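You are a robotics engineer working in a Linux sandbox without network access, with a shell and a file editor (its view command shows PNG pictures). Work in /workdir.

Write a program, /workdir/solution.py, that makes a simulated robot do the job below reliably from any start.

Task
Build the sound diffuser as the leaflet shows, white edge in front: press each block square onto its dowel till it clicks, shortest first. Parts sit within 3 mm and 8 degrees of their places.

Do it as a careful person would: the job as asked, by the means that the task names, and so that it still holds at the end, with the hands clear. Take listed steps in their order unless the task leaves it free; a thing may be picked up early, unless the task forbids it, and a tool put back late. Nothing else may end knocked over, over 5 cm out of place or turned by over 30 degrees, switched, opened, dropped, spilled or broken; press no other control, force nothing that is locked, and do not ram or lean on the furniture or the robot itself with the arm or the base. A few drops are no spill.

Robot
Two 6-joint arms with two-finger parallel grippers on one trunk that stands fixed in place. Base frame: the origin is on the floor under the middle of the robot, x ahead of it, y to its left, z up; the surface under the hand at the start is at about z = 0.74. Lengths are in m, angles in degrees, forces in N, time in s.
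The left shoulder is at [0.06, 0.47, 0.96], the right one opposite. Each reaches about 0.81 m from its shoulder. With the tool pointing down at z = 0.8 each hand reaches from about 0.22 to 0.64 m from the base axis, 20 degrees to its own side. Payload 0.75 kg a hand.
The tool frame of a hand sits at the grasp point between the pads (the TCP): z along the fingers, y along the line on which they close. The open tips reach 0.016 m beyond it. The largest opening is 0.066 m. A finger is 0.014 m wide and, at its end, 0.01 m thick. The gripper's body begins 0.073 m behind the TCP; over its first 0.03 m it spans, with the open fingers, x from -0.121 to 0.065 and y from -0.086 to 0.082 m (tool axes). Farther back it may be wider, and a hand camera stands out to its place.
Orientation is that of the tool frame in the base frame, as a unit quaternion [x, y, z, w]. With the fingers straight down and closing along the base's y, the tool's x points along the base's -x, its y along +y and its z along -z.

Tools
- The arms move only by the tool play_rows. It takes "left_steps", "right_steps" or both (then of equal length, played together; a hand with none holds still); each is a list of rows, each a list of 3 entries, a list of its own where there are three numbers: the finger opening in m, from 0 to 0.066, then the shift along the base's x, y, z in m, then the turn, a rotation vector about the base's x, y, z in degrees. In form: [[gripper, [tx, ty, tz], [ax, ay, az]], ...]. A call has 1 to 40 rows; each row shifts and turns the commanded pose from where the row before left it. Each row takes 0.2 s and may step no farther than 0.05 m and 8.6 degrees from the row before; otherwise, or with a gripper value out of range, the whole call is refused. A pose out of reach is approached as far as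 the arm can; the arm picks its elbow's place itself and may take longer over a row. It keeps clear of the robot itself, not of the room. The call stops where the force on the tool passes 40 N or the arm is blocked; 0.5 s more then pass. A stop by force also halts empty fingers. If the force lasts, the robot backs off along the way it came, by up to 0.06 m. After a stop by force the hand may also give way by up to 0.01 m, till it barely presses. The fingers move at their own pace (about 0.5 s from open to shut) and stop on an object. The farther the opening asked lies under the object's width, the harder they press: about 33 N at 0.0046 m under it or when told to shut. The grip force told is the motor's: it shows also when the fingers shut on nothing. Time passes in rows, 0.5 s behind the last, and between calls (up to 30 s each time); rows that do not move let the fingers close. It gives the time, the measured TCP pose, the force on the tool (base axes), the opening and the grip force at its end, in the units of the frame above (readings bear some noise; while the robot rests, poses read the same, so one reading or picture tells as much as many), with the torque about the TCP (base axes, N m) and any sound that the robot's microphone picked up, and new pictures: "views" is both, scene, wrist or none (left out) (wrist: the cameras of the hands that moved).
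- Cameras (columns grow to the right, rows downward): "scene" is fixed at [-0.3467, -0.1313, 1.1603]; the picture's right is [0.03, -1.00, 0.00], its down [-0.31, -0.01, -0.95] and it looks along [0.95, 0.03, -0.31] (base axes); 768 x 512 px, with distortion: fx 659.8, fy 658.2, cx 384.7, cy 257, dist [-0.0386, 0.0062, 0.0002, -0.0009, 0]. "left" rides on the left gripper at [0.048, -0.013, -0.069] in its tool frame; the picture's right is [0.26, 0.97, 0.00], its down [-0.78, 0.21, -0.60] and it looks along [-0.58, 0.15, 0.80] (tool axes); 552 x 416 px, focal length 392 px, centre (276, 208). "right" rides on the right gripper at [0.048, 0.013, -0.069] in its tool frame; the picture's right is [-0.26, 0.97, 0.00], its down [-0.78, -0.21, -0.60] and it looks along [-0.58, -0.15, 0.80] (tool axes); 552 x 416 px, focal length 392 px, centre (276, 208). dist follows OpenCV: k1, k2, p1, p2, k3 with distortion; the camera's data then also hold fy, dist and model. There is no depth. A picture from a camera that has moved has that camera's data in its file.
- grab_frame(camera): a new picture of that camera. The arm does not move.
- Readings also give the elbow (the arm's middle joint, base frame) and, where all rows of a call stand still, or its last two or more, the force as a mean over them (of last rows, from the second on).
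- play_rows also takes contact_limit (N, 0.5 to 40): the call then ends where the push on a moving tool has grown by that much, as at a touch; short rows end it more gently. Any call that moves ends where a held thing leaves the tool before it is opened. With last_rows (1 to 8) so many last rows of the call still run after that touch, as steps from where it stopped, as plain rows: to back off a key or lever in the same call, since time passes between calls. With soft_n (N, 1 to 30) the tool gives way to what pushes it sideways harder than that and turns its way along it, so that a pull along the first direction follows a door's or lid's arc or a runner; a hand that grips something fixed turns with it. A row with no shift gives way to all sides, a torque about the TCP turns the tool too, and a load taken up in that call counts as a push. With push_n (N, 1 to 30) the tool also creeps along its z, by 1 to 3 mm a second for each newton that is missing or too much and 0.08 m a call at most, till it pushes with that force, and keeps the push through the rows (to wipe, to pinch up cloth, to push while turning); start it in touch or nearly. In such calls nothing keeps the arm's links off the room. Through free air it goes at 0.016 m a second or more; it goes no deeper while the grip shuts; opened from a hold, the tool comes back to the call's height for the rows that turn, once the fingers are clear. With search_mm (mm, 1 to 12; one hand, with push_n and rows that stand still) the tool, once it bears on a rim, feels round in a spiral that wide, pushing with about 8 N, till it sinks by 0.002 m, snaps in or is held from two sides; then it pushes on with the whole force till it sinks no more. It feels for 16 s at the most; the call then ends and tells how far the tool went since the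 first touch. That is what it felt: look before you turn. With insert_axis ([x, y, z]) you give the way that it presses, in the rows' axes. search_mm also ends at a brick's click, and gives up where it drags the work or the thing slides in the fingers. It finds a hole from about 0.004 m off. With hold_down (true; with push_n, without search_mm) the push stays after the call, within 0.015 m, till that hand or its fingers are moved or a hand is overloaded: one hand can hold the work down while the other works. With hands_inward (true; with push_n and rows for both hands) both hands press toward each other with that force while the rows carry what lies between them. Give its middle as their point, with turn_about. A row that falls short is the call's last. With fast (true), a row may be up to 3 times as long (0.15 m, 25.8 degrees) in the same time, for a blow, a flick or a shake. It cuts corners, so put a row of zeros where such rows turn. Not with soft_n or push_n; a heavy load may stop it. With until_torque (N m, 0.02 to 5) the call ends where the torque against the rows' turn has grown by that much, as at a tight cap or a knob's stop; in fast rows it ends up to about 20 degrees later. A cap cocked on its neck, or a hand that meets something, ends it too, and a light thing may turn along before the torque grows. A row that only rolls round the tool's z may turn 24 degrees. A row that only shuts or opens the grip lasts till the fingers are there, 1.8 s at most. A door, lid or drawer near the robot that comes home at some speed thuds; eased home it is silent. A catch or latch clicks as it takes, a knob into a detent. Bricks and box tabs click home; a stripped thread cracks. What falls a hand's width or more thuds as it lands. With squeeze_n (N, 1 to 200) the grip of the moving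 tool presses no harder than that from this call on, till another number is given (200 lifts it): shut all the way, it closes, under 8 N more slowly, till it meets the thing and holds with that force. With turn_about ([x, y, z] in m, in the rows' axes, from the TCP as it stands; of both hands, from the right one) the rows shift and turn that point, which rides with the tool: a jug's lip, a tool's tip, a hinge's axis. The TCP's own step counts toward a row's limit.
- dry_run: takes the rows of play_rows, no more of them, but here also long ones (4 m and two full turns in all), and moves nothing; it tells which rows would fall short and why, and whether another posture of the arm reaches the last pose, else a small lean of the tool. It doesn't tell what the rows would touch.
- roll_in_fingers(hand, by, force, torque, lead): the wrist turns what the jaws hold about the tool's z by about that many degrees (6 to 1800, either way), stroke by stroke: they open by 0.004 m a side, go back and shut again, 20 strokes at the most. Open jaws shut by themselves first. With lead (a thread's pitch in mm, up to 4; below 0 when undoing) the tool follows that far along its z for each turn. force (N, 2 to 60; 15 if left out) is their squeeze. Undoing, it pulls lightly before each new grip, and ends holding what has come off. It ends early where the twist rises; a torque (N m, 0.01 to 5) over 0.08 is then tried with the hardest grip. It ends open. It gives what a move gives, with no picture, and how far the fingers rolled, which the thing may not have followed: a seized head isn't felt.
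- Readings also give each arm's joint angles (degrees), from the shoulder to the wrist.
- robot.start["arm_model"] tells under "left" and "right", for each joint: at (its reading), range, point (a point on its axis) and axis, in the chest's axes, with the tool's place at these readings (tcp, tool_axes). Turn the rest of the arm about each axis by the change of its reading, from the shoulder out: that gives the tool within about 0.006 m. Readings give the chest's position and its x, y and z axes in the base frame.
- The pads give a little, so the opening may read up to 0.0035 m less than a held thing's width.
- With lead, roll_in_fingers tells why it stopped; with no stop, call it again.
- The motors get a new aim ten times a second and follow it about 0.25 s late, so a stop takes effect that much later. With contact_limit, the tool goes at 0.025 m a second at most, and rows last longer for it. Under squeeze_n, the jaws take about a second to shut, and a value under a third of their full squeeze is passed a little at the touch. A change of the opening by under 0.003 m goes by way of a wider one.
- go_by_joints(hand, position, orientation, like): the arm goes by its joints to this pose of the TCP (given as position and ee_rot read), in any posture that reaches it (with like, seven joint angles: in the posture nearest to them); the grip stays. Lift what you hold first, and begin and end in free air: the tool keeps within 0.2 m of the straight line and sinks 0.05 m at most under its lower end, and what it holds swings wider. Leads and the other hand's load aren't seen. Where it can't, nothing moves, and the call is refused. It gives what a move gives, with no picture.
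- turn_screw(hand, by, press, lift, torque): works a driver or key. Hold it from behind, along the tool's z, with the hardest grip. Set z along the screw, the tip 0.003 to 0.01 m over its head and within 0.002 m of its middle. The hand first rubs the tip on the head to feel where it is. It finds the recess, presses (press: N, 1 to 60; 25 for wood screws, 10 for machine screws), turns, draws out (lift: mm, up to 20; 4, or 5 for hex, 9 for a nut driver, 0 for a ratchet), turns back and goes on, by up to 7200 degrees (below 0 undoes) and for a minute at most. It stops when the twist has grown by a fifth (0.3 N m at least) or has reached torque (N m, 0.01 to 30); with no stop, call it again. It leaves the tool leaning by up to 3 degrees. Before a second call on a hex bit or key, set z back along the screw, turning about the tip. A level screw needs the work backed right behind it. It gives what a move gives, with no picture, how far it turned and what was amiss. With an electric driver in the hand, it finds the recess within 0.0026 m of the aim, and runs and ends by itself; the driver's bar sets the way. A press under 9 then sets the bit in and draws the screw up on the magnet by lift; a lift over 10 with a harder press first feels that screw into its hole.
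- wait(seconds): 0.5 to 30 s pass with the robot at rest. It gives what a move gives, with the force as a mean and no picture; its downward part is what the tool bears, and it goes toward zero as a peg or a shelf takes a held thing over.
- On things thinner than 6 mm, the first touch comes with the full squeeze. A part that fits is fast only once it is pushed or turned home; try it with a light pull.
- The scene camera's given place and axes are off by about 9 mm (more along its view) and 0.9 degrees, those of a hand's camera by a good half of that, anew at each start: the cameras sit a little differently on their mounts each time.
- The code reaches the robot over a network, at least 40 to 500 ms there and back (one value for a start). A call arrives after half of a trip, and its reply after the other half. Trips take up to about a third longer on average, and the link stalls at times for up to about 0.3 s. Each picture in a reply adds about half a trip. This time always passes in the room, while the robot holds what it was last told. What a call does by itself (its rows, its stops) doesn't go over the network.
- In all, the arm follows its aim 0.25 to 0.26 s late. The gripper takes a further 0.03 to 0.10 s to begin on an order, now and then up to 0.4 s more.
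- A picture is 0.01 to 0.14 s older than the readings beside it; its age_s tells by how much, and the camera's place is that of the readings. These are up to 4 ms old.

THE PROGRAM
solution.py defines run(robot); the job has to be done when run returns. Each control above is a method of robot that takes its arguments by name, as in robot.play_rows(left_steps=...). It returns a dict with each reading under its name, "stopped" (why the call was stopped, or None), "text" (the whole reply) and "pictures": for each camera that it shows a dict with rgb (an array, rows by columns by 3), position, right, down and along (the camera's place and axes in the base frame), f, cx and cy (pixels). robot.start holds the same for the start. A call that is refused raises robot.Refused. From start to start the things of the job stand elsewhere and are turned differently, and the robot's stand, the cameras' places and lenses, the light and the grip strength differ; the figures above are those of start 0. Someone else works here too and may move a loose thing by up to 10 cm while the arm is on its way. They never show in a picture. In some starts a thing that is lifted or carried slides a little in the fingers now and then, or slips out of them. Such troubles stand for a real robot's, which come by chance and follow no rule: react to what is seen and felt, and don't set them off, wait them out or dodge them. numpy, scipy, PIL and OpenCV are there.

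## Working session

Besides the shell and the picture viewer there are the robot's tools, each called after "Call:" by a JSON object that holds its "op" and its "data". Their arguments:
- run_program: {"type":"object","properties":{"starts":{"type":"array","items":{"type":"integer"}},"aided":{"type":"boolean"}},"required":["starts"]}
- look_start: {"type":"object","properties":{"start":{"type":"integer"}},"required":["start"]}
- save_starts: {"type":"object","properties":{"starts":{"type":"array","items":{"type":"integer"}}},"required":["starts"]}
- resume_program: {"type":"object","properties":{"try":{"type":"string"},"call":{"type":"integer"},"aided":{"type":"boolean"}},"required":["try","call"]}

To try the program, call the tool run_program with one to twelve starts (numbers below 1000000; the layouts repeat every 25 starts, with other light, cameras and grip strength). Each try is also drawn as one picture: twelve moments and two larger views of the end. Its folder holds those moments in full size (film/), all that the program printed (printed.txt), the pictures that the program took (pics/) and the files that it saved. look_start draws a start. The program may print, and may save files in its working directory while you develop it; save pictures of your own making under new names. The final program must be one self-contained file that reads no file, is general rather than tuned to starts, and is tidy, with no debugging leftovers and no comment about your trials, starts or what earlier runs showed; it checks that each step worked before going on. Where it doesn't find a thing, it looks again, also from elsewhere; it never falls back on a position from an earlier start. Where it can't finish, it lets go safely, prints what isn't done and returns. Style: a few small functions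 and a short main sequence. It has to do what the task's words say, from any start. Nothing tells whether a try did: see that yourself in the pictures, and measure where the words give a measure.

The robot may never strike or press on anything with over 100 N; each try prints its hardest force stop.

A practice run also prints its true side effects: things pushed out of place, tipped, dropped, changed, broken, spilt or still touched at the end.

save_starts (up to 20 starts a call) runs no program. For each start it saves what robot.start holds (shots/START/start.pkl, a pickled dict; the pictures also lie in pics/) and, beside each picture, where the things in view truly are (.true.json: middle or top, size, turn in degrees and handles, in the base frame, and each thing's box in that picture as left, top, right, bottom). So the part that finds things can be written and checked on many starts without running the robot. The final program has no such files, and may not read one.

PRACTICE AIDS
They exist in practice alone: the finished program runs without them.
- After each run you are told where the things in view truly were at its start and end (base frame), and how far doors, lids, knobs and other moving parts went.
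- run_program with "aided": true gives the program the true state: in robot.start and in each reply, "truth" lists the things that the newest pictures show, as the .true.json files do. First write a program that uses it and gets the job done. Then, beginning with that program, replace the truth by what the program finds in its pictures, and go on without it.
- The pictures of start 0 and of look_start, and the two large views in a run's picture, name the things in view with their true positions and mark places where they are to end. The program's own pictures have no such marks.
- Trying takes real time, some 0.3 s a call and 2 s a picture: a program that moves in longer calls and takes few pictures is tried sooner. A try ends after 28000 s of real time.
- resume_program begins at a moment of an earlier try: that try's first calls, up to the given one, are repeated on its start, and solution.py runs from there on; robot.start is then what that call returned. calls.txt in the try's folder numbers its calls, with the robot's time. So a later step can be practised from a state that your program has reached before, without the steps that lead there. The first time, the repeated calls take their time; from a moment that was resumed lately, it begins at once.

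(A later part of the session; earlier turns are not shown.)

Call:
{"op": "run_program", "data": {"starts": [407,206,91,67,133,231,405,215]}}

```text
start 407: the program ran to its end; ended at 183 s after 50 calls; force stops 0; side effects: none; picture: runs/034_start407/film.png
truly, at the start (base frame, m): diffuser base middle [0.554, -0.149, 0.761], turned -49.0 degrees; low block middle [0.337, 0.13, 0.774], turned -45.0 degrees; short block middle [0.289, 0.081, 0.761], turned -45.0 degrees; tall block middle [0.386, 0.179, 0.786], turned -45.0 degrees; short block middle [0.337, 0.033, 0.761], turned -45.0 degrees; long block middle [0.435, 0.228, 0.799], turned -45.0 degrees; low block middle [0.386, 0.081, 0.774], turned -45.0 degrees; long block middle [0.484, 0.179, 0.799], turned -45.0 degrees; short block middle [0.386, -0.016, 0.761], turned -45.0 degrees; tall block middle [0.435, 0.13, 0.786], turned -45.0 degrees; long block middle [0.532, 0.13, 0.799], turned -45.0 degrees; tall block middle [0.484, 0.081, 0.786], turned -45.0 degrees; tall block middle [0.532, 0.033, 0.786], turned -45.0 degrees; low block middle [0.435, 0.033, 0.774], turned -45.0 degrees; short block middle [0.431, -0.057, 0.761], turned 71.0 degrees; low block middle [0.484, -0.016, 0.774], turned -45.0 degrees
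truly, at the end (base frame, m): diffuser base middle [0.554, -0.148, 0.761], turned -49.0 degrees; low block middle [0.337, 0.13, 0.774], turned -45.0 degrees; short block middle [0.289, 0.081, 0.761], turned -45.0 degrees; tall block middle [0.386, 0.179, 0.786], turned -45.0 degrees; short block middle [0.612, -0.124, 0.781], turned -49.0 degrees; long block middle [0.435, 0.228, 0.799], turned -45.0 degrees; low block middle [0.386, 0.081, 0.774], turned -45.0 degrees; long block middle [0.484, 0.179, 0.799], turned -45.0 degrees; short block middle [0.386, -0.016, 0.761], turned -45.0 degrees; tall block middle [0.435, 0.13, 0.786], turned -45.0 degrees; long block middle [0.532, 0.13, 0.799], turned -45.0 degrees; tall block middle [0.484, 0.081, 0.786], turned -45.0 degrees; tall block middle [0.532, 0.033, 0.786], turned -45.0 degrees; low block middle [0.435, 0.033, 0.774], turned -45.0 degrees; short block middle [0.431, -0.057, 0.761], turned 71.0 degrees; low block middle [0.484, -0.016, 0.774], turned -45.0 degrees

start 206: the program ran to its end; ended at 251 s after 62 calls; force stops 0; side effects: none; picture: runs/034_start206/film.png
truly, at the start (base frame, m): diffuser base middle [0.611, -0.168, 0.761], turned -34.0 degrees; low block middle [0.341, 0.071, 0.774], turned -47.0 degrees; short block middle [0.29, 0.023, 0.761], turned -47.0 degrees; tall block middle [0.391, 0.118, 0.786], turned -47.0 degrees; short block middle [0.338, -0.027, 0.761], turned -47.0 degrees; long block middle [0.441, 0.165, 0.799], turned -47.0 degrees; low block middle [0.388, 0.02, 0.774], turned -47.0 degrees; long block middle [0.488, 0.115, 0.799], turned -47.0 degrees; short block middle [0.385, -0.077, 0.761], turned -47.0 degrees; tall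 block middle [0.438, 0.068, 0.786], turned -47.0 degrees; long block middle [0.536, 0.065, 0.799], turned -47.0 degrees; tall block middle [0.485, 0.017, 0.786], turned -47.0 degrees; tall block middle [0.533, -0.033, 0.786], turned -47.0 degrees; low block middle [0.435, -0.03, 0.774], turned -47.0 degrees; short block middle [0.432, -0.127, 0.761], turned -47.0 degrees; low block middle [0.482, -0.08, 0.774], turned -47.0 degrees
truly, at the end (base frame, m): diffuser base middle [0.612, -0.168, 0.761], turned -33.0 degrees; low block middle [0.341, 0.071, 0.774], turned -47.0 degrees; short block middle [0.29, 0.023, 0.761], turned -47.0 degrees; tall block middle [0.391, 0.118, 0.786], turned -47.0 degrees; short block middle [0.338, -0.027, 0.761], turned -47.0 degrees; long block middle [0.441, 0.165, 0.799], turned -47.0 degrees; low block middle [0.388, 0.02, 0.774], turned -47.0 degrees; long block middle [0.488, 0.115, 0.799], turned -47.0 degrees; short block middle [0.385, -0.077, 0.761], turned -47.0 degrees; tall block middle [0.438, 0.068, 0.786], turned -47.0 degrees; long block middle [0.536, 0.065, 0.799], turned -47.0 degrees; tall block middle [0.485, 0.017, 0.786], turned -47.0 degrees; tall block middle [0.533, -0.033, 0.786], turned -47.0 degrees; low block middle [0.435, -0.03, 0.774], turned -47.0 degrees; short block middle [0.662, -0.129, 0.781], turned -124.0 degrees; low block middle [0.482, -0.08, 0.774], turned -47.0 degrees

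start 91: the program ran to its end; ended at 255 s after 69 calls; force stops 0; side effects: none; picture: runs/034_start91/film.png
truly, at the start (base frame, m): diffuser base middle [0.599, -0.045, 0.761], turned -34.0 degrees; low block middle [0.345, 0.219, 0.774], turned -47.0 degrees; short block middle [0.295, 0.172, 0.761], turned -47.0 degrees; tall block middle [0.396, 0.266, 0.786], turned -47.0 degrees; short block middle [0.342, 0.121, 0.761], turned -47.0 degrees; long block middle [0.447, 0.312, 0.799], turned -47.0 degrees; low block middle [0.392, 0.168, 0.774], turned -47.0 degrees; long block middle [0.494, 0.262, 0.799], turned -47.0 degrees; short block middle [0.388, 0.071, 0.761], turned -47.0 degrees; tall block middle [0.443, 0.215, 0.786], turned -47.0 degrees; long block middle [0.54, 0.211, 0.799], turned -47.0 degrees; tall block middle [0.49, 0.164, 0.786], turned -47.0 degrees; tall block middle [0.537, 0.114, 0.786], turned -47.0 degrees; low block middle [0.439, 0.117, 0.774], turned -47.0 degrees; short block middle [0.435, 0.02, 0.761], turned -47.0 degrees; low block middle [0.486, 0.067, 0.774], turned -47.0 degrees
truly, at the end (base frame, m): diffuser base middle [0.57, -0.075, 0.761], turned -41.0 degrees; low block middle [0.345, 0.219, 0.774], turned -47.0 degrees; short block middle [0.295, 0.172, 0.761], turned -47.0 degrees; tall block middle [0.396, 0.266, 0.786], turned -47.0 degrees; short block middle [0.342, 0.121, 0.761], turned -47.0 degrees; long block middle [0.447, 0.312, 0.799], turned -47.0 degrees; low block middle [0.392, 0.168, 0.774], turned -47.0 degrees; long block middle [0.494, 0.262, 0.799], turned -47.0 degrees; short block middle [0.625, -0.044, 0.781], turned -41.0 degrees; tall block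 middle [0.443, 0.215, 0.786], turned -47.0 degrees; long block middle [0.54, 0.211, 0.799], turned -47.0 degrees; tall block middle [0.49, 0.164, 0.786], turned -47.0 degrees; tall block middle [0.537, 0.114, 0.786], turned -47.0 degrees; low block middle [0.439, 0.117, 0.774], turned -47.0 degrees; short block middle [0.435, 0.02, 0.761], turned -47.0 degrees; low block middle [0.486, 0.067, 0.774], turned -47.0 degrees

start 67: the program ran to its end; ended at 190 s after 50 calls; force stops 0; side effects: none; picture: runs/034_start67/film.png
truly, at the start (base frame, m): diffuser base middle [0.622, -0.188, 0.761], turned -56.0 degrees; low block middle [0.337, 0.059, 0.774], turned -45.0 degrees; short block middle [0.288, 0.011, 0.761], turned -45.0 degrees; tall block middle [0.386, 0.108, 0.786], turned -45.0 degrees; short block middle [0.337, -0.038, 0.761], turned -45.0 degrees; long block middle [0.435, 0.157, 0.799], turned -45.0 degrees; low block middle [0.386, 0.011, 0.774], turned -45.0 degrees; long block middle [0.484, 0.108, 0.799], turned -45.0 degrees; short block middle [0.386, -0.087, 0.761], turned -45.0 degrees; tall block middle [0.435, 0.059, 0.786], turned -45.0 degrees; long block middle [0.532, 0.059, 0.799], turned -45.0 degrees; tall block middle [0.484, 0.011, 0.786], turned -45.0 degrees; tall block middle [0.532, -0.038, 0.786], turned -45.0 degrees; low block middle [0.435, -0.038, 0.774], turned -45.0 degrees; short block middle [0.435, -0.136, 0.761], turned -45.0 degrees; low block middle [0.484, -0.087, 0.774], turned -45.0 degrees
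truly, at the end (base frame, m): diffuser base middle [0.623, -0.187, 0.761], turned -56.0 degrees; low block middle [0.337, 0.059, 0.774], turned -45.0 degrees; short block middle [0.288, 0.011, 0.761], turned -45.0 degrees; tall block middle [0.386, 0.108, 0.786], turned -45.0 degrees; short block middle [0.337, -0.038, 0.761], turned -45.0 degrees; long block middle [0.435, 0.157, 0.799], turned -45.0 degrees; low block middle [0.386, 0.011, 0.774], turned -45.0 degrees; long block middle [0.484, 0.108, 0.799], turned -45.0 degrees; short block middle [0.386, -0.087, 0.761], turned -45.0 degrees; tall block middle [0.435, 0.059, 0.786], turned -45.0 degrees; long block middle [0.532, 0.059, 0.799], turned -45.0 degrees; tall block middle [0.484, 0.011, 0.786], turned -45.0 degrees; tall block middle [0.532, -0.038, 0.786], turned -45.0 degrees; low block middle [0.435, -0.038, 0.774], turned -45.0 degrees; short block middle [0.684, -0.17, 0.781], turned -146.0 degrees; low block middle [0.484, -0.087, 0.774], turned -45.0 degrees

start 133: the program ran to its end; ended at 405 s after 116 calls; force stops 0; side effects: none; picture: runs/034_start133/film.png
truly, at the start (base frame, m): diffuser base middle [0.634, -0.081, 0.761], turned -33.0 degrees; low block middle [0.375, 0.17, 0.774], turned -44.0 degrees; short block middle [0.327, 0.121, 0.761], turned -44.0 degrees; tall block middle [0.423, 0.22, 0.786], turned -44.0 degrees; short block middle [0.376, 0.073, 0.761], turned -44.0 degrees; long block middle [0.472, 0.269, 0.799], turned -44.0 degrees; low block middle [0.424, 0.122, 0.774], turned -44.0 degrees; long block middle [0.521, 0.221, 0.799], turned -44.0 degrees; short block middle [0.425, 0.024, 0.761], turned -44.0 degrees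; tall block middle [0.473, 0.171, 0.786], turned -44.0 degrees; long block middle [0.57, 0.172, 0.799], turned -44.0 degrees; tall block middle [0.522, 0.123, 0.786], turned -44.0 degrees; tall block middle [0.571, 0.075, 0.786], turned -44.0 degrees; low block middle [0.474, 0.074, 0.774], turned -44.0 degrees; short block middle [0.475, -0.024, 0.761], turned -44.0 degrees; low block middle [0.523, 0.025, 0.774], turned -44.0 degrees
truly, at the end (base frame, m): diffuser base middle [0.604, -0.112, 0.761], turned -43.0 degrees; low block middle [0.375, 0.17, 0.774], turned -44.0 degrees; short block middle [0.327, 0.121, 0.761], turned -44.0 degrees; tall block middle [0.423, 0.22, 0.786], turned -44.0 degrees; short block middle [0.659, -0.081, 0.781], turned -43.0 degrees; long block middle [0.472, 0.269, 0.799], turned -44.0 degrees; low block middle [0.424, 0.122, 0.774], turned -44.0 degrees; long block middle [0.521, 0.221, 0.799], turned -44.0 degrees; short block middle [0.425, 0.024, 0.761], turned -44.0 degrees; tall block middle [0.618, 0.126, 0.786], turned -135.0 degrees; long block middle [0.57, 0.172, 0.799], turned -44.0 degrees; tall block middle [0.522, 0.123, 0.786], turned -44.0 degrees; tall block middle [0.571, 0.075, 0.786], turned -44.0 degrees; low block middle [0.474, 0.074, 0.774], turned -44.0 degrees; short block middle [0.475, -0.024, 0.761], turned -44.0 degrees; low block middle [0.523, 0.025, 0.774], turned -44.0 degrees
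Trouble: no short block can be brought to its dowel

start 231: the program ran to its end; ended at 412 s after 78 calls; force stops 0; side effects: none; picture: runs/034_start231/film.png
truly, at the start (base frame, m): diffuser base middle [0.611, -0.168, 0.761], turned -34.0 degrees; low block middle [0.341, 0.071, 0.774], turned -47.0 degrees; short block middle [0.29, 0.023, 0.761], turned -47.0 degrees; tall block middle [0.391, 0.118, 0.786], turned -47.0 degrees; short block middle [0.338, -0.027, 0.761], turned -47.0 degrees; long block middle [0.441, 0.165, 0.799], turned -47.0 degrees; low block middle [0.388, 0.02, 0.774], turned -47.0 degrees; long block middle [0.488, 0.115, 0.799], turned -47.0 degrees; short block middle [0.385, -0.077, 0.761], turned -47.0 degrees; tall block middle [0.438, 0.068, 0.786], turned -47.0 degrees; long block middle [0.536, 0.065, 0.799], turned -47.0 degrees; tall block middle [0.485, 0.017, 0.786], turned -47.0 degrees; tall block middle [0.533, -0.033, 0.786], turned -47.0 degrees; low block middle [0.435, -0.03, 0.774], turned -47.0 degrees; short block middle [0.432, -0.127, 0.761], turned -47.0 degrees; low block middle [0.482, -0.08, 0.774], turned -47.0 degrees
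truly, at the end (base frame, m): diffuser base middle [0.611, -0.168, 0.761], turned -34.0 degrees; low block middle [0.341, 0.071, 0.774], turned -47.0 degrees; short block middle [0.29, 0.023, 0.761], turned -47.0 degrees; tall block middle [0.578, 0.011, 0.786], turned -136.0 degrees; short block middle [0.338, -0.027, 0.761], turned -47.0 degrees; long block middle [0.441, 0.165, 0.799], turned -47.0 degrees; low block middle [0.388, 0.02, 0.774], turned -47.0 degrees; long block middle [0.488, 0.115, 0.799], turned -47.0 degrees; short block middle [0.385, -0.077, 0.761], turned -47.0 degrees; tall block middle [0.438, 0.068, 0.786], turned -47.0 degrees; long block middle [0.536, 0.065, 0.799], turned -47.0 degrees; tall block middle [0.485, 0.017, 0.786], turned -47.0 degrees; tall block middle [0.533, -0.033, 0.786], turned -47.0 degrees; low block middle [0.435, -0.03, 0.774], turned -47.0 degrees; short block middle [0.432, -0.127, 0.761], turned -47.0 degrees; low block middle [0.482, -0.08, 0.774], turned -47.0 degrees
Trouble: no short block can be brought to its dowel
Trouble: no short block can be brought to its dowel
Trouble: no short block can be brought to its dowel
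Trouble: no short block can be brought to its dowel
Trouble: no short block can be brought to its dowel
Trouble: no short block can be brought to its dowel
Trouble: no short block can be brought to its dowel
Trouble: no short block can be brought to its dowel
Not done: the tall block in row 1 from the back, column 1.
Not done: the low block in row 1 from the back, column 2.
Not done: the short block in row 1 from the back, column 3.
Not done: the low block in row 1 from the back, column 4.
Not done: the short block in row 2 from the back, column 1.
Not done: the tall block in row 2 from the back, column 2.
Not done: the long block in row 2 from the back, column 3.
Not done: the tall block in row 2 from the back, column 4.
Not done: the long block in row 3 from the back, column 1.
Not done: the low block in row 3 from the back, column 3.
Not done: the long block in row 3 from the back, column 4.
Not done: the low block in row 4 from the back, column 1.
Not done: the short block in row 4 from the back, column 2.
Not done: the tall block in row 4 from the back, column 3.
Not done: the short block in row 4 from the back, column 4.
0 of 15 blocks are pressed on.

start 405: the program ran to its end; ended at 207 s after 64 calls; force stops 0; side effects: none; picture: runs/034_start405/film.png
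truly, at the start (base frame, m): diffuser base middle [0.549, -0.02, 0.761], turned -41.0 degrees; low block middle [0.302, 0.236, 0.774], turned -45.0 degrees; short block middle [0.253, 0.187, 0.761], turned -45.0 degrees; tall block middle [0.351, 0.285, 0.786], turned -45.0 degrees; short block middle [0.302, 0.139, 0.761], turned -45.0 degrees; long block middle [0.4, 0.334, 0.799], turned -45.0 degrees; low block middle [0.351, 0.187, 0.774], turned -45.0 degrees; long block middle [0.448, 0.285, 0.799], turned -45.0 degrees; short block middle [0.351, 0.09, 0.761], turned -45.0 degrees; tall block middle [0.4, 0.236, 0.786], turned -45.0 degrees; long block middle [0.497, 0.236, 0.799], turned -45.0 degrees; tall block middle [0.448, 0.187, 0.786], turned -45.0 degrees; tall block middle [0.497, 0.139, 0.786], turned -45.0 degrees; low block middle [0.4, 0.139, 0.774], turned -45.0 degrees; short block middle [0.4, 0.041, 0.761], turned -45.0 degrees; low block middle [0.448, 0.09, 0.774], turned -45.0 degrees
truly, at the end (base frame, m): diffuser base middle [0.531, -0.041, 0.761], turned -45.0 degrees; low block middle [0.302, 0.236, 0.774], turned -45.0 degrees; short block middle [0.253, 0.187, 0.761], turned -45.0 degrees; tall block middle [0.351, 0.285, 0.786], turned -45.0 degrees; short block middle [0.302, 0.139, 0.761], turned -45.0 degrees; long block middle [0.4, 0.334, 0.799], turned -45.0 degrees; low block middle [0.351, 0.187, 0.774], turned -45.0 degrees; long block middle [0.448, 0.285, 0.799], turned -45.0 degrees; short block middle [0.351, 0.09, 0.761], turned -45.0 degrees; tall block middle [0.4, 0.236, 0.786], turned -45.0 degrees; long block middle [0.497, 0.236, 0.799], turned -45.0 degrees; tall block middle [0.448, 0.187, 0.786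], turned -45.0 degrees; tall block middle [0.497, 0.139, 0.786], turned -45.0 degrees; low block middle [0.4, 0.139, 0.774], turned -45.0 degrees; short block middle [0.588, -0.012, 0.781], turned -45.0 degrees; low block middle [0.448, 0.09, 0.774], turned -45.0 degrees

start 215: the program ran to its end; ended at 187 s after 51 calls; force stops 0; side effects: none; picture: runs/034_start215/film.png
truly, at the start (base frame, m): diffuser base middle [0.577, -0.135, 0.761], turned -50.0 degrees; low block middle [0.337, 0.13, 0.774], turned -45.0 degrees; short block middle [0.288, 0.081, 0.761], turned -45.0 degrees; tall block middle [0.386, 0.179, 0.786], turned -45.0 degrees; short block middle [0.337, 0.033, 0.761], turned -45.0 degrees; long block middle [0.435, 0.228, 0.799], turned -45.0 degrees; low block middle [0.386, 0.081, 0.774], turned -45.0 degrees; long block middle [0.484, 0.179, 0.799], turned -45.0 degrees; short block middle [0.386, -0.016, 0.761], turned -45.0 degrees; tall block middle [0.435, 0.13, 0.786], turned -45.0 degrees; long block middle [0.532, 0.13, 0.799], turned -45.0 degrees; tall block middle [0.484, 0.081, 0.786], turned -45.0 degrees; tall block middle [0.532, 0.033, 0.786], turned -45.0 degrees; low block middle [0.435, 0.033, 0.774], turned -45.0 degrees; short block middle [0.435, -0.065, 0.761], turned -45.0 degrees; low block middle [0.484, -0.016, 0.774], turned -45.0 degrees
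truly, at the end (base frame, m): diffuser base middle [0.577, -0.135, 0.761], turned -50.0 degrees; low block middle [0.337, 0.13, 0.774], turned -45.0 degrees; short block middle [0.288, 0.081, 0.761], turned -45.0 degrees; tall block middle [0.386, 0.179, 0.786], turned -45.0 degrees; short block middle [0.337, 0.033, 0.761], turned -45.0 degrees; long block middle [0.435, 0.228, 0.799], turned -45.0 degrees; low block middle [0.386, 0.081, 0.774], turned -45.0 degrees; long block middle [0.484, 0.179, 0.799], turned -45.0 degrees; short block middle [0.386, -0.016, 0.761], turned -45.0 degrees; tall block middle [0.435, 0.13, 0.786], turned -45.0 degrees; long block middle [0.532, 0.13, 0.799], turned -45.0 degrees; tall block middle [0.484, 0.081, 0.786], turned -45.0 degrees; tall block middle [0.532, 0.033, 0.786], turned -45.0 degrees; low block middle [0.435, 0.033, 0.774], turned -45.0 degrees; short block middle [0.636, -0.112, 0.781], turned -50.0 degrees; low block middle [0.484, -0.016, 0.774], turned -45.0 degrees
```

```bash
cd /workdir; ls src; wc -l src/*; grep ALIGN runs/034_*/log.txt; cat runs/034_start231/printed.txt | head -40
```

```text
a_shapes.py
b_vision.py
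c_arm.py
d_bench.py
e_plan.py
f_work.py
z_debug.py
  214 src/a_shapes.py
  287 src/b_vision.py
  224 src/c_arm.py
  264 src/d_bench.py
  194 src/e_plan.py
  282 src/f_work.py
   99 src/z_debug.py
 1564 total
runs/034_start133/log.txt:[21 t=175]  ALIGN shift [-17.5  -0.4   0. ] cal [-15.8   0.2] ['q0.65 n1404', 'q0.50 n1459', 'q0.52 n1274']
runs/034_start206/log.txt:[20 t=154]  ALIGN shift [3.4 0.7 0. ] cal [ 2.9 -0.8] ['q0.73 n1294', 'q0.61 n1332', 'q0.56 n1180']
runs/034_start215/log.txt:[17 t=118]  ALIGN shift [-20.9   1.8   0. ] cal [-20.5   1.6] ['q0.87 n1369', 'q0.63 n1476', 'q0.70 n1251']
runs/034_start231/log.txt:[17 t=120]  ALIGN shift [-0.7 -2.   0. ] cal [-3.9 -3.1] ['q0.73 n1321', 'q0.56 n1351', 'q0.54 n1198']
runs/034_start405/log.txt:[17 t=118]  ALIGN shift [-16.    0.3   0. ] cal [-16.5  -1.3] ['q0.81 n1416', 'q0.60 n1498', 'q0.61 n1299']
runs/034_start407/log.txt:[17 t=115]  ALIGN shift [-15.1  -4.    0. ] cal [ 33.1 -54.5] ['q0.66 n1334', 'q0.45 n1435', 'q0.52 n1200']
runs/034_start67/log.txt:[18 t=117]  ALIGN shift [16.9 -2.9  0. ] cal [16.6 -4.5] ['q0.86 n1436', 'q0.74 n1306', 'q0.68 n1290']
runs/034_start91/log.txt:[20 t=164]  ALIGN shift [23.6 -8.6  0. ] cal [23.  -9.7] ['q0.71 n1476', 'q0.56 n1391', 'q0.53 n1388']
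Trouble: no short block can be brought to its dowel
Trouble: no short block can be brought to its dowel
Trouble: no short block can be brought to its dowel
Trouble: no short block can be brought to its dowel
Trouble: no short block can be brought to its dowel
Trouble: no short block can be brought to its dowel
Trouble: no short block can be brought to its dowel
Trouble: no short block can be brought to its dowel
Not done: the tall block in row 1 from the back, column 1.
Not done: the low block in row 1 from the back, column 2.
Not done: the short block in row 1 from the back, column 3.
Not done: the low block in row 1 from the back, column 4.
Not done: the short block in row 2 from the back, column 1.
Not done: the tall block in row 2 from the back, column 2.
Not done: the long block in row 2 from the back, column 3.
Not done: the tall block in row 2 from the back, column 4.
Not done: the long block in row 3 from the back, column 1.
Not done: the low block in row 3 from the back, column 3.
Not done: the long block in row 3 from the back, column 4.
Not done: the low block in row 4 from the back, column 1.
Not done: the short block in row 4 from the back, column 2.
Not done: the tall block in row 4 from the back, column 3.
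Not done: the short block in row 4 from the back, column 4.
0 of 15 blocks are pressed on.
```

```bash
cd /workdir; cat src/f_work.py
```

```text
# Working

STEP = 0.006
AIMS = np.vstack([np.zeros((4, 3)), ring(0.0012, 0)[[0, 6, 12, 2, 8, 14, 4, 10]]])
PATIENCE = 7  # mishaps in a row


def close_on(arm, goal, width):
    """Comes down to a pose and grips a thing of that width. Once beside it the fingers narrow, to clear others."""
    for height, narrowing in ((DEPTH + 0.006, 0), (DEPTH / 2, 0), (0, 0.008)):
        arm.grip -= narrowing
        arm.follow([raised(goal, height)], pace=0.01)
        arm.expect_free()
    offset = untwist(inv(goal) @ arm.tool()) * (1, 0, 1, 0, 1, 0)
    if norm(offset[:3]) > 0.012:
        raise Mishap(f"the {arm.side} arm fell short")
    arm.set_grip(0)
    if abs(arm.reading("gripper_width") - width + 0.001) > 0.004:
        raise Mishap("the fingers missed")
    return offset


def pick(arm, bench, block, pose, hand):
    """Takes a block, with the hand placed like that to the given one of its poses."""
    block.pose = pose
    with arm.trying(pose @ hand):
        sight_block(arm, bench, block, block.pose @ hand)
        arm.grip = GAPE
        arm.travel(raised(block.pose @ hand, DEPTH + CLEARANCE), bench.ground())
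        offset = close_on(arm, block.pose @ hand, SIDE)
    arm.load, arm.held = block.kind, inv(hand @ twist(offset))
    bench.blocks.remove(block)
    bench.vacated, bench.alarmed = block.pose, False


def hover(arm, bench, goal, height):
    """Brings the held block over its goal, however it has come to sit in the fingers."""
    arm.travel(raised(goal, height) @ inv(arm.held), bench.ground(), views="wrist")
    planned = arm.held
    sight_load(arm, bench)
    if norm(gap(arm.held, planned)[:3]) > 0.004:
        arm.follow([raised(goal, height + lift) @ inv(arm.held) for lift in (0.01, 0)], pace=0.01, rest=1)


def lower(arm, goal, ledges, firm):
    """Lowers what is held by steps till it clicks or bears on something.

    Each ledge is a height at which it may catch, and how far aside to aim in order to pass it.
    """
    waits, since = Counter(), len(arm.sounds)
    outward = level(0, 0, 0, arm.azimuth(arm.tool()))[:3, :3]
    while True:
        block, height = arm.tool() @ arm.held, arm.height_over(goal)
        ledge = max((top for top in ledges if top < height + 0.001), default=-1)
        limit = firm if height < 0.006 else 0.0045 if height < ledge + 0.0015 else 0.012
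        if arm.ahead > limit or height < -0.015 or arm.clicked(since):
            return
        way = gap(level(*ledges.get(ledge, (0, 0, 0))) @ raised(goal, height), block)
        forth, sideways, _ = way[:3] @ outward
        step = STEP
        if height < ledge + 0.008 and abs(sideways) > 0.0013 and waits[ledge] < 3:
            waits[ledge], step, forth = waits[ledge] + 1, 0, 0
        way = np.r_[outward @ (0.55 * forth, 0.85 * sideways, -step), 0.5 * way[3:] * (step > 0)]
        arm.push(moved(block, way) @ inv(arm.held))


def back_off(arm, goal):
    arm.follow([raised(goal, arm.height_over(goal) + 0.011) @ inv(arm.held)], pace=0.008)


def release(arm, opening=AJAR + 0.006):
    """Opens the fingers under a light push, which keeps the block down, and draws them up."""
    arm.ease(0.005)
    arm.load = None
    arm.set_grip(opening)
    arm.follow([raised(arm.tool(), DEPTH + 0.015)], pace=0.012)
    arm.grip = OPEN


def put_down(arm, bench, spot):
    try:
        hover(arm, bench, spot, CLEARANCE)
        lower(arm, spot, {}, 0.004)
        if arm.height_over(spot) > 0.012:
            raise Mishap("the spot is taken")
    except Mishap:
        bench.blocks.append(Block("long", spot))
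        raise
    bench.blocks.append(Block(arm.load, level(*gap(arm.tool() @ arm.held, spot)[:2], 0) @ spot))
    release(arm)


def try_pressing(arm, bench, goal, ledges):
    """Lowers the held block once. Tells whether it has clicked home, and else lifts it a little."""
    since = len(arm.sounds)
    lower(arm, goal, ledges, 0.02)
    if arm.height_over(goal) > 0.003 or not arm.clicked(since):
        sight_load(arm, bench, 0.0025)
    height = arm.height_over(goal)
    if not arm.clicked(since):
        check_base(arm, bench)
        if height < -0.012:
            raise Mishap("the block has met no dowel")
        if 0.001 < height < DOWEL - 0.0008:  # feeling round from higher up would knock the neighbours loose
            arm.ease(0)
            arm.play([np.zeros(6)] * 6, push_n=14, search_mm=1.5, insert_axis=[0, 0, -1])
    if arm.clicked(since) and arm.height_over(goal) < 0.006:
        return True
    back_off(arm, goal)
    if height < 0.002:  # it was down, so that any pop was its own
        del arm.sounds[since:]
    return False


def press_home(arm, bench, cell, facing):
    """Presses the held block onto its dowel till it clicks. Where it keeps catching, the aim is varied."""
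    goal, ledges = bench.base @ facing, {}
    for way, top in neighbours(bench, cell):
        ledges[top] = ledges.get(top, 0) - 0.001 * bench.base[:3, :3] @ way / norm(way) ** 3
    short_of_it = level(0, 0, 0, arm.azimuth(goal @ inv(arm.held)))[:3, 0] * -0.0007
    hover(arm, bench, goal, entry_height(bench, cell))
    check_base(arm, bench)
    for aside in AIMS:
        if try_pressing(arm, bench, goal, ledges | {DOWEL: short_of_it + aside}):
            return bench.built.add(cell)
    raise Mishap(f"a {PLAN[cell]} block doesn't click")


def mend(arm, bench):
    """Presses on the built blocks, the nearest to the pop first, till what came loose has clicked again."""
    suspects = sorted(bench.built, key=lambda cell: norm(((bench.base @ seat(cell))[:3, 3] - arm.popped_at)[:2]))
    sight_base(arm, bench, suspects[0], rad(15))
    for cell in suspects:
        if bench.unfastened() > bench.unmended:
            cost, spot, hand = plan_tamping(arm, bench, bench.base @ raised(seat(cell), HEIGHT[PLAN[cell]]))
            if cost < np.inf:
                arm.grip, arm.held = 0, inv(hand)
                arm.travel(raised(spot, CLEARANCE) @ hand, bench.ground())
                lower(arm, spot, {}, 0.008)
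                back_off(arm, spot)
    arm.grip, bench.unmended = OPEN, bench.unfastened()


def move_block(bench, arm, block, pose, hand, spot):
    pick(arm, bench, block, pose, hand)
    with arm.trying(spot @ hand):
        put_down(arm, bench, spot)


def make_room(bench, wanted, reach):
    """Stands up a wanted block that lies, or takes away the nearest block within reach of the wanted poses.

    Where neither can be done, the base is to be drawn nearer.
    """
    def distance(block):
        fallen = block.lies() and any(block.pose is pose for pose in wanted)
        return 0 if fallen else distance_from(wanted, block.pose)

    for block in sorted([block for block in bench.blocks if distance(block) < reach], key=distance):
        if block.lies():
            find_hole(bench, block)
        move = plan_righting(bench, block) if block.lies() else plan_clearing(bench, block, wanted)
        if move:
            return move_block(bench, *move)
    bench.allowance = 0.01
    raise Mishap(f"no {PLAN[next_cell(bench)]} block can be brought to its dowel")


def draw_base(arm, bench, excess):
    """Slides the base nearer by a free dowel, so that its far corner comes within reach."""
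    if sight_base(arm, bench, (3, 2), rad(20)):
        return
    cost, hand = plan_drawing(arm, bench)
    before, room = bench.base, apply(inv(bench.tray), bench.base[:3, 3])[1] + TRAY_HALF
    if cost < np.inf and room > 0.01:
        arm.grip = NARROW
        arm.travel(raised(hand, DEPTH + CLEARANCE), bench.ground())
        close_on(arm, hand, 0.008)
        way = -bench.tray[:3, 1] * min(max(min(excess, bench.leeway), excess - 0.035, 0.01), room)
        bench.base = level(*way) @ bench.base
        arm.follow([level(*share * way) @ hand for share in np.linspace(0.2, 1, 5)], pace=0.006)
        release(arm, NARROW)
        sight_base(arm, bench, (3, 2), rad(20))
        bench.leeway -= norm(gap(bench.base, before)[:3])
        if totals(ways_to_build(arm, bench, farthest_cell(bench))).min() == np.inf:
            return
    bench.allowance = max(bench.allowance, overreach(bench) + 0.015)


def build_next(bench):
    """Builds the next cell, or does what has to come first: draws the base near, makes room or passes a block over."""
    arm, cell = bench.arms[0], next_cell(bench)
    if overreach(bench) > bench.allowance:
        return draw_base(arm, bench, overreach(bench))
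    kind, building = PLAN[cell], ways_to_build(arm, bench, cell)
    if totals(building).min() == np.inf:
        return make_room(bench, [bench.base @ seat(cell)], 0.1)
    cost, block, lean, pose = plan_direct(bench, cell, building)
    if cost > totals(building).min() + 3:
        relay_cost, relay = plan_relay(bench, kind, building)
        if relay_cost + 3.5 < cost:
            return move_block(bench, *relay)
    if block is None:
        return make_room(bench, [other.pose for other in bench.blocks if other.kind == kind], 0.18)
    facing = building[lean][1]
    if not sight_base(arm, bench, cell, LEANS[lean], facing):
        pick(arm, bench, block, pose, grasp(kind, LEANS[lean]))
        press_home(arm, bench, cell, facing)
        release(arm)


def set_up(bench):
    """Finds and measures whatever isn't known."""
    if bench.base is None:
        find_base(bench)
    builder, helper = bench.arms
    if not builder.calibrated:
        bearing = heading(bench.base) + np.pi / 2
        bench.base = calibrate(builder, bench, base_parts(bench.built), bench.base, bearing, 0.2)
        bench.leaflet = placed(LEAFLET_SLOPE, bench.base)
    elif not bench.surveyed:
        sight_base(builder, bench, (2, 1), 0)
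    if not bench.surveyed:
        survey(bench)
    if not helper.calibrated:
        align(helper, bench)


def let_go(bench):
    """Stands a held block on a free spot, and draws the hands up and open."""
    for arm in bench.arms:
        if arm not in bench.parked:
            if arm.load:
                arm.follow([raised(arm.tool(), 0.02)], pace=0.008)
                put_down(arm, bench, plan_return(arm, bench))
            arm.set_grip(min(arm.reading("gripper_width") + 0.012, OPEN))
            arm.follow([raised(arm.tool(), 0.05)], pace=0.012)
            arm.grip = OPEN


def work_on(bench, afresh):
    """Builds all that is left, and looks the work over. After a mishap it begins by letting go and looking anew."""
    if afresh:
        let_go(bench)
        bench.surveyed = False
    for _ in range(5 * len(PLAN)):
        set_up(bench)
        if bench.unfastened() > bench.unmended:
            mend(bench.arms[0], bench)
        if bench.built == set(PLAN):
            return sight_base(bench.arms[0], bench, (2, 1), 0)
        build_next(bench)
    raise Mishap("the work doesn't get on")


def succeeds(step, *arguments):
    try:
        step(*arguments)
    except Mishap as mishap:
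        print("Trouble:", mishap)
        return False
    return True


def report(bench):
    for row, column in sorted(set(PLAN) - bench.built):
        print(f"Not done: the {PLAN[row, column]} block in row {row + 1} from the back, column {column + 1}.")
    if bench.unfastened() > 0:
        print(f"Not done: {bench.unfastened()} of the blocks came loose and didn't click again.")
    print(f"{len(bench.built)} of {len(PLAN)} blocks are pressed on.")


def run(robot):
    bench, mishaps = Bench(robot), Counter()
    while not succeeds(work_on, bench, bool(mishaps)):
        mishaps[len(bench.built)] += 1
        if mishaps[len(bench.built)] > PATIENCE:
            succeeds(let_go, bench)
            break
    for arm in bench.arms:
        succeeds(bench.park, arm)
    report(bench)
```

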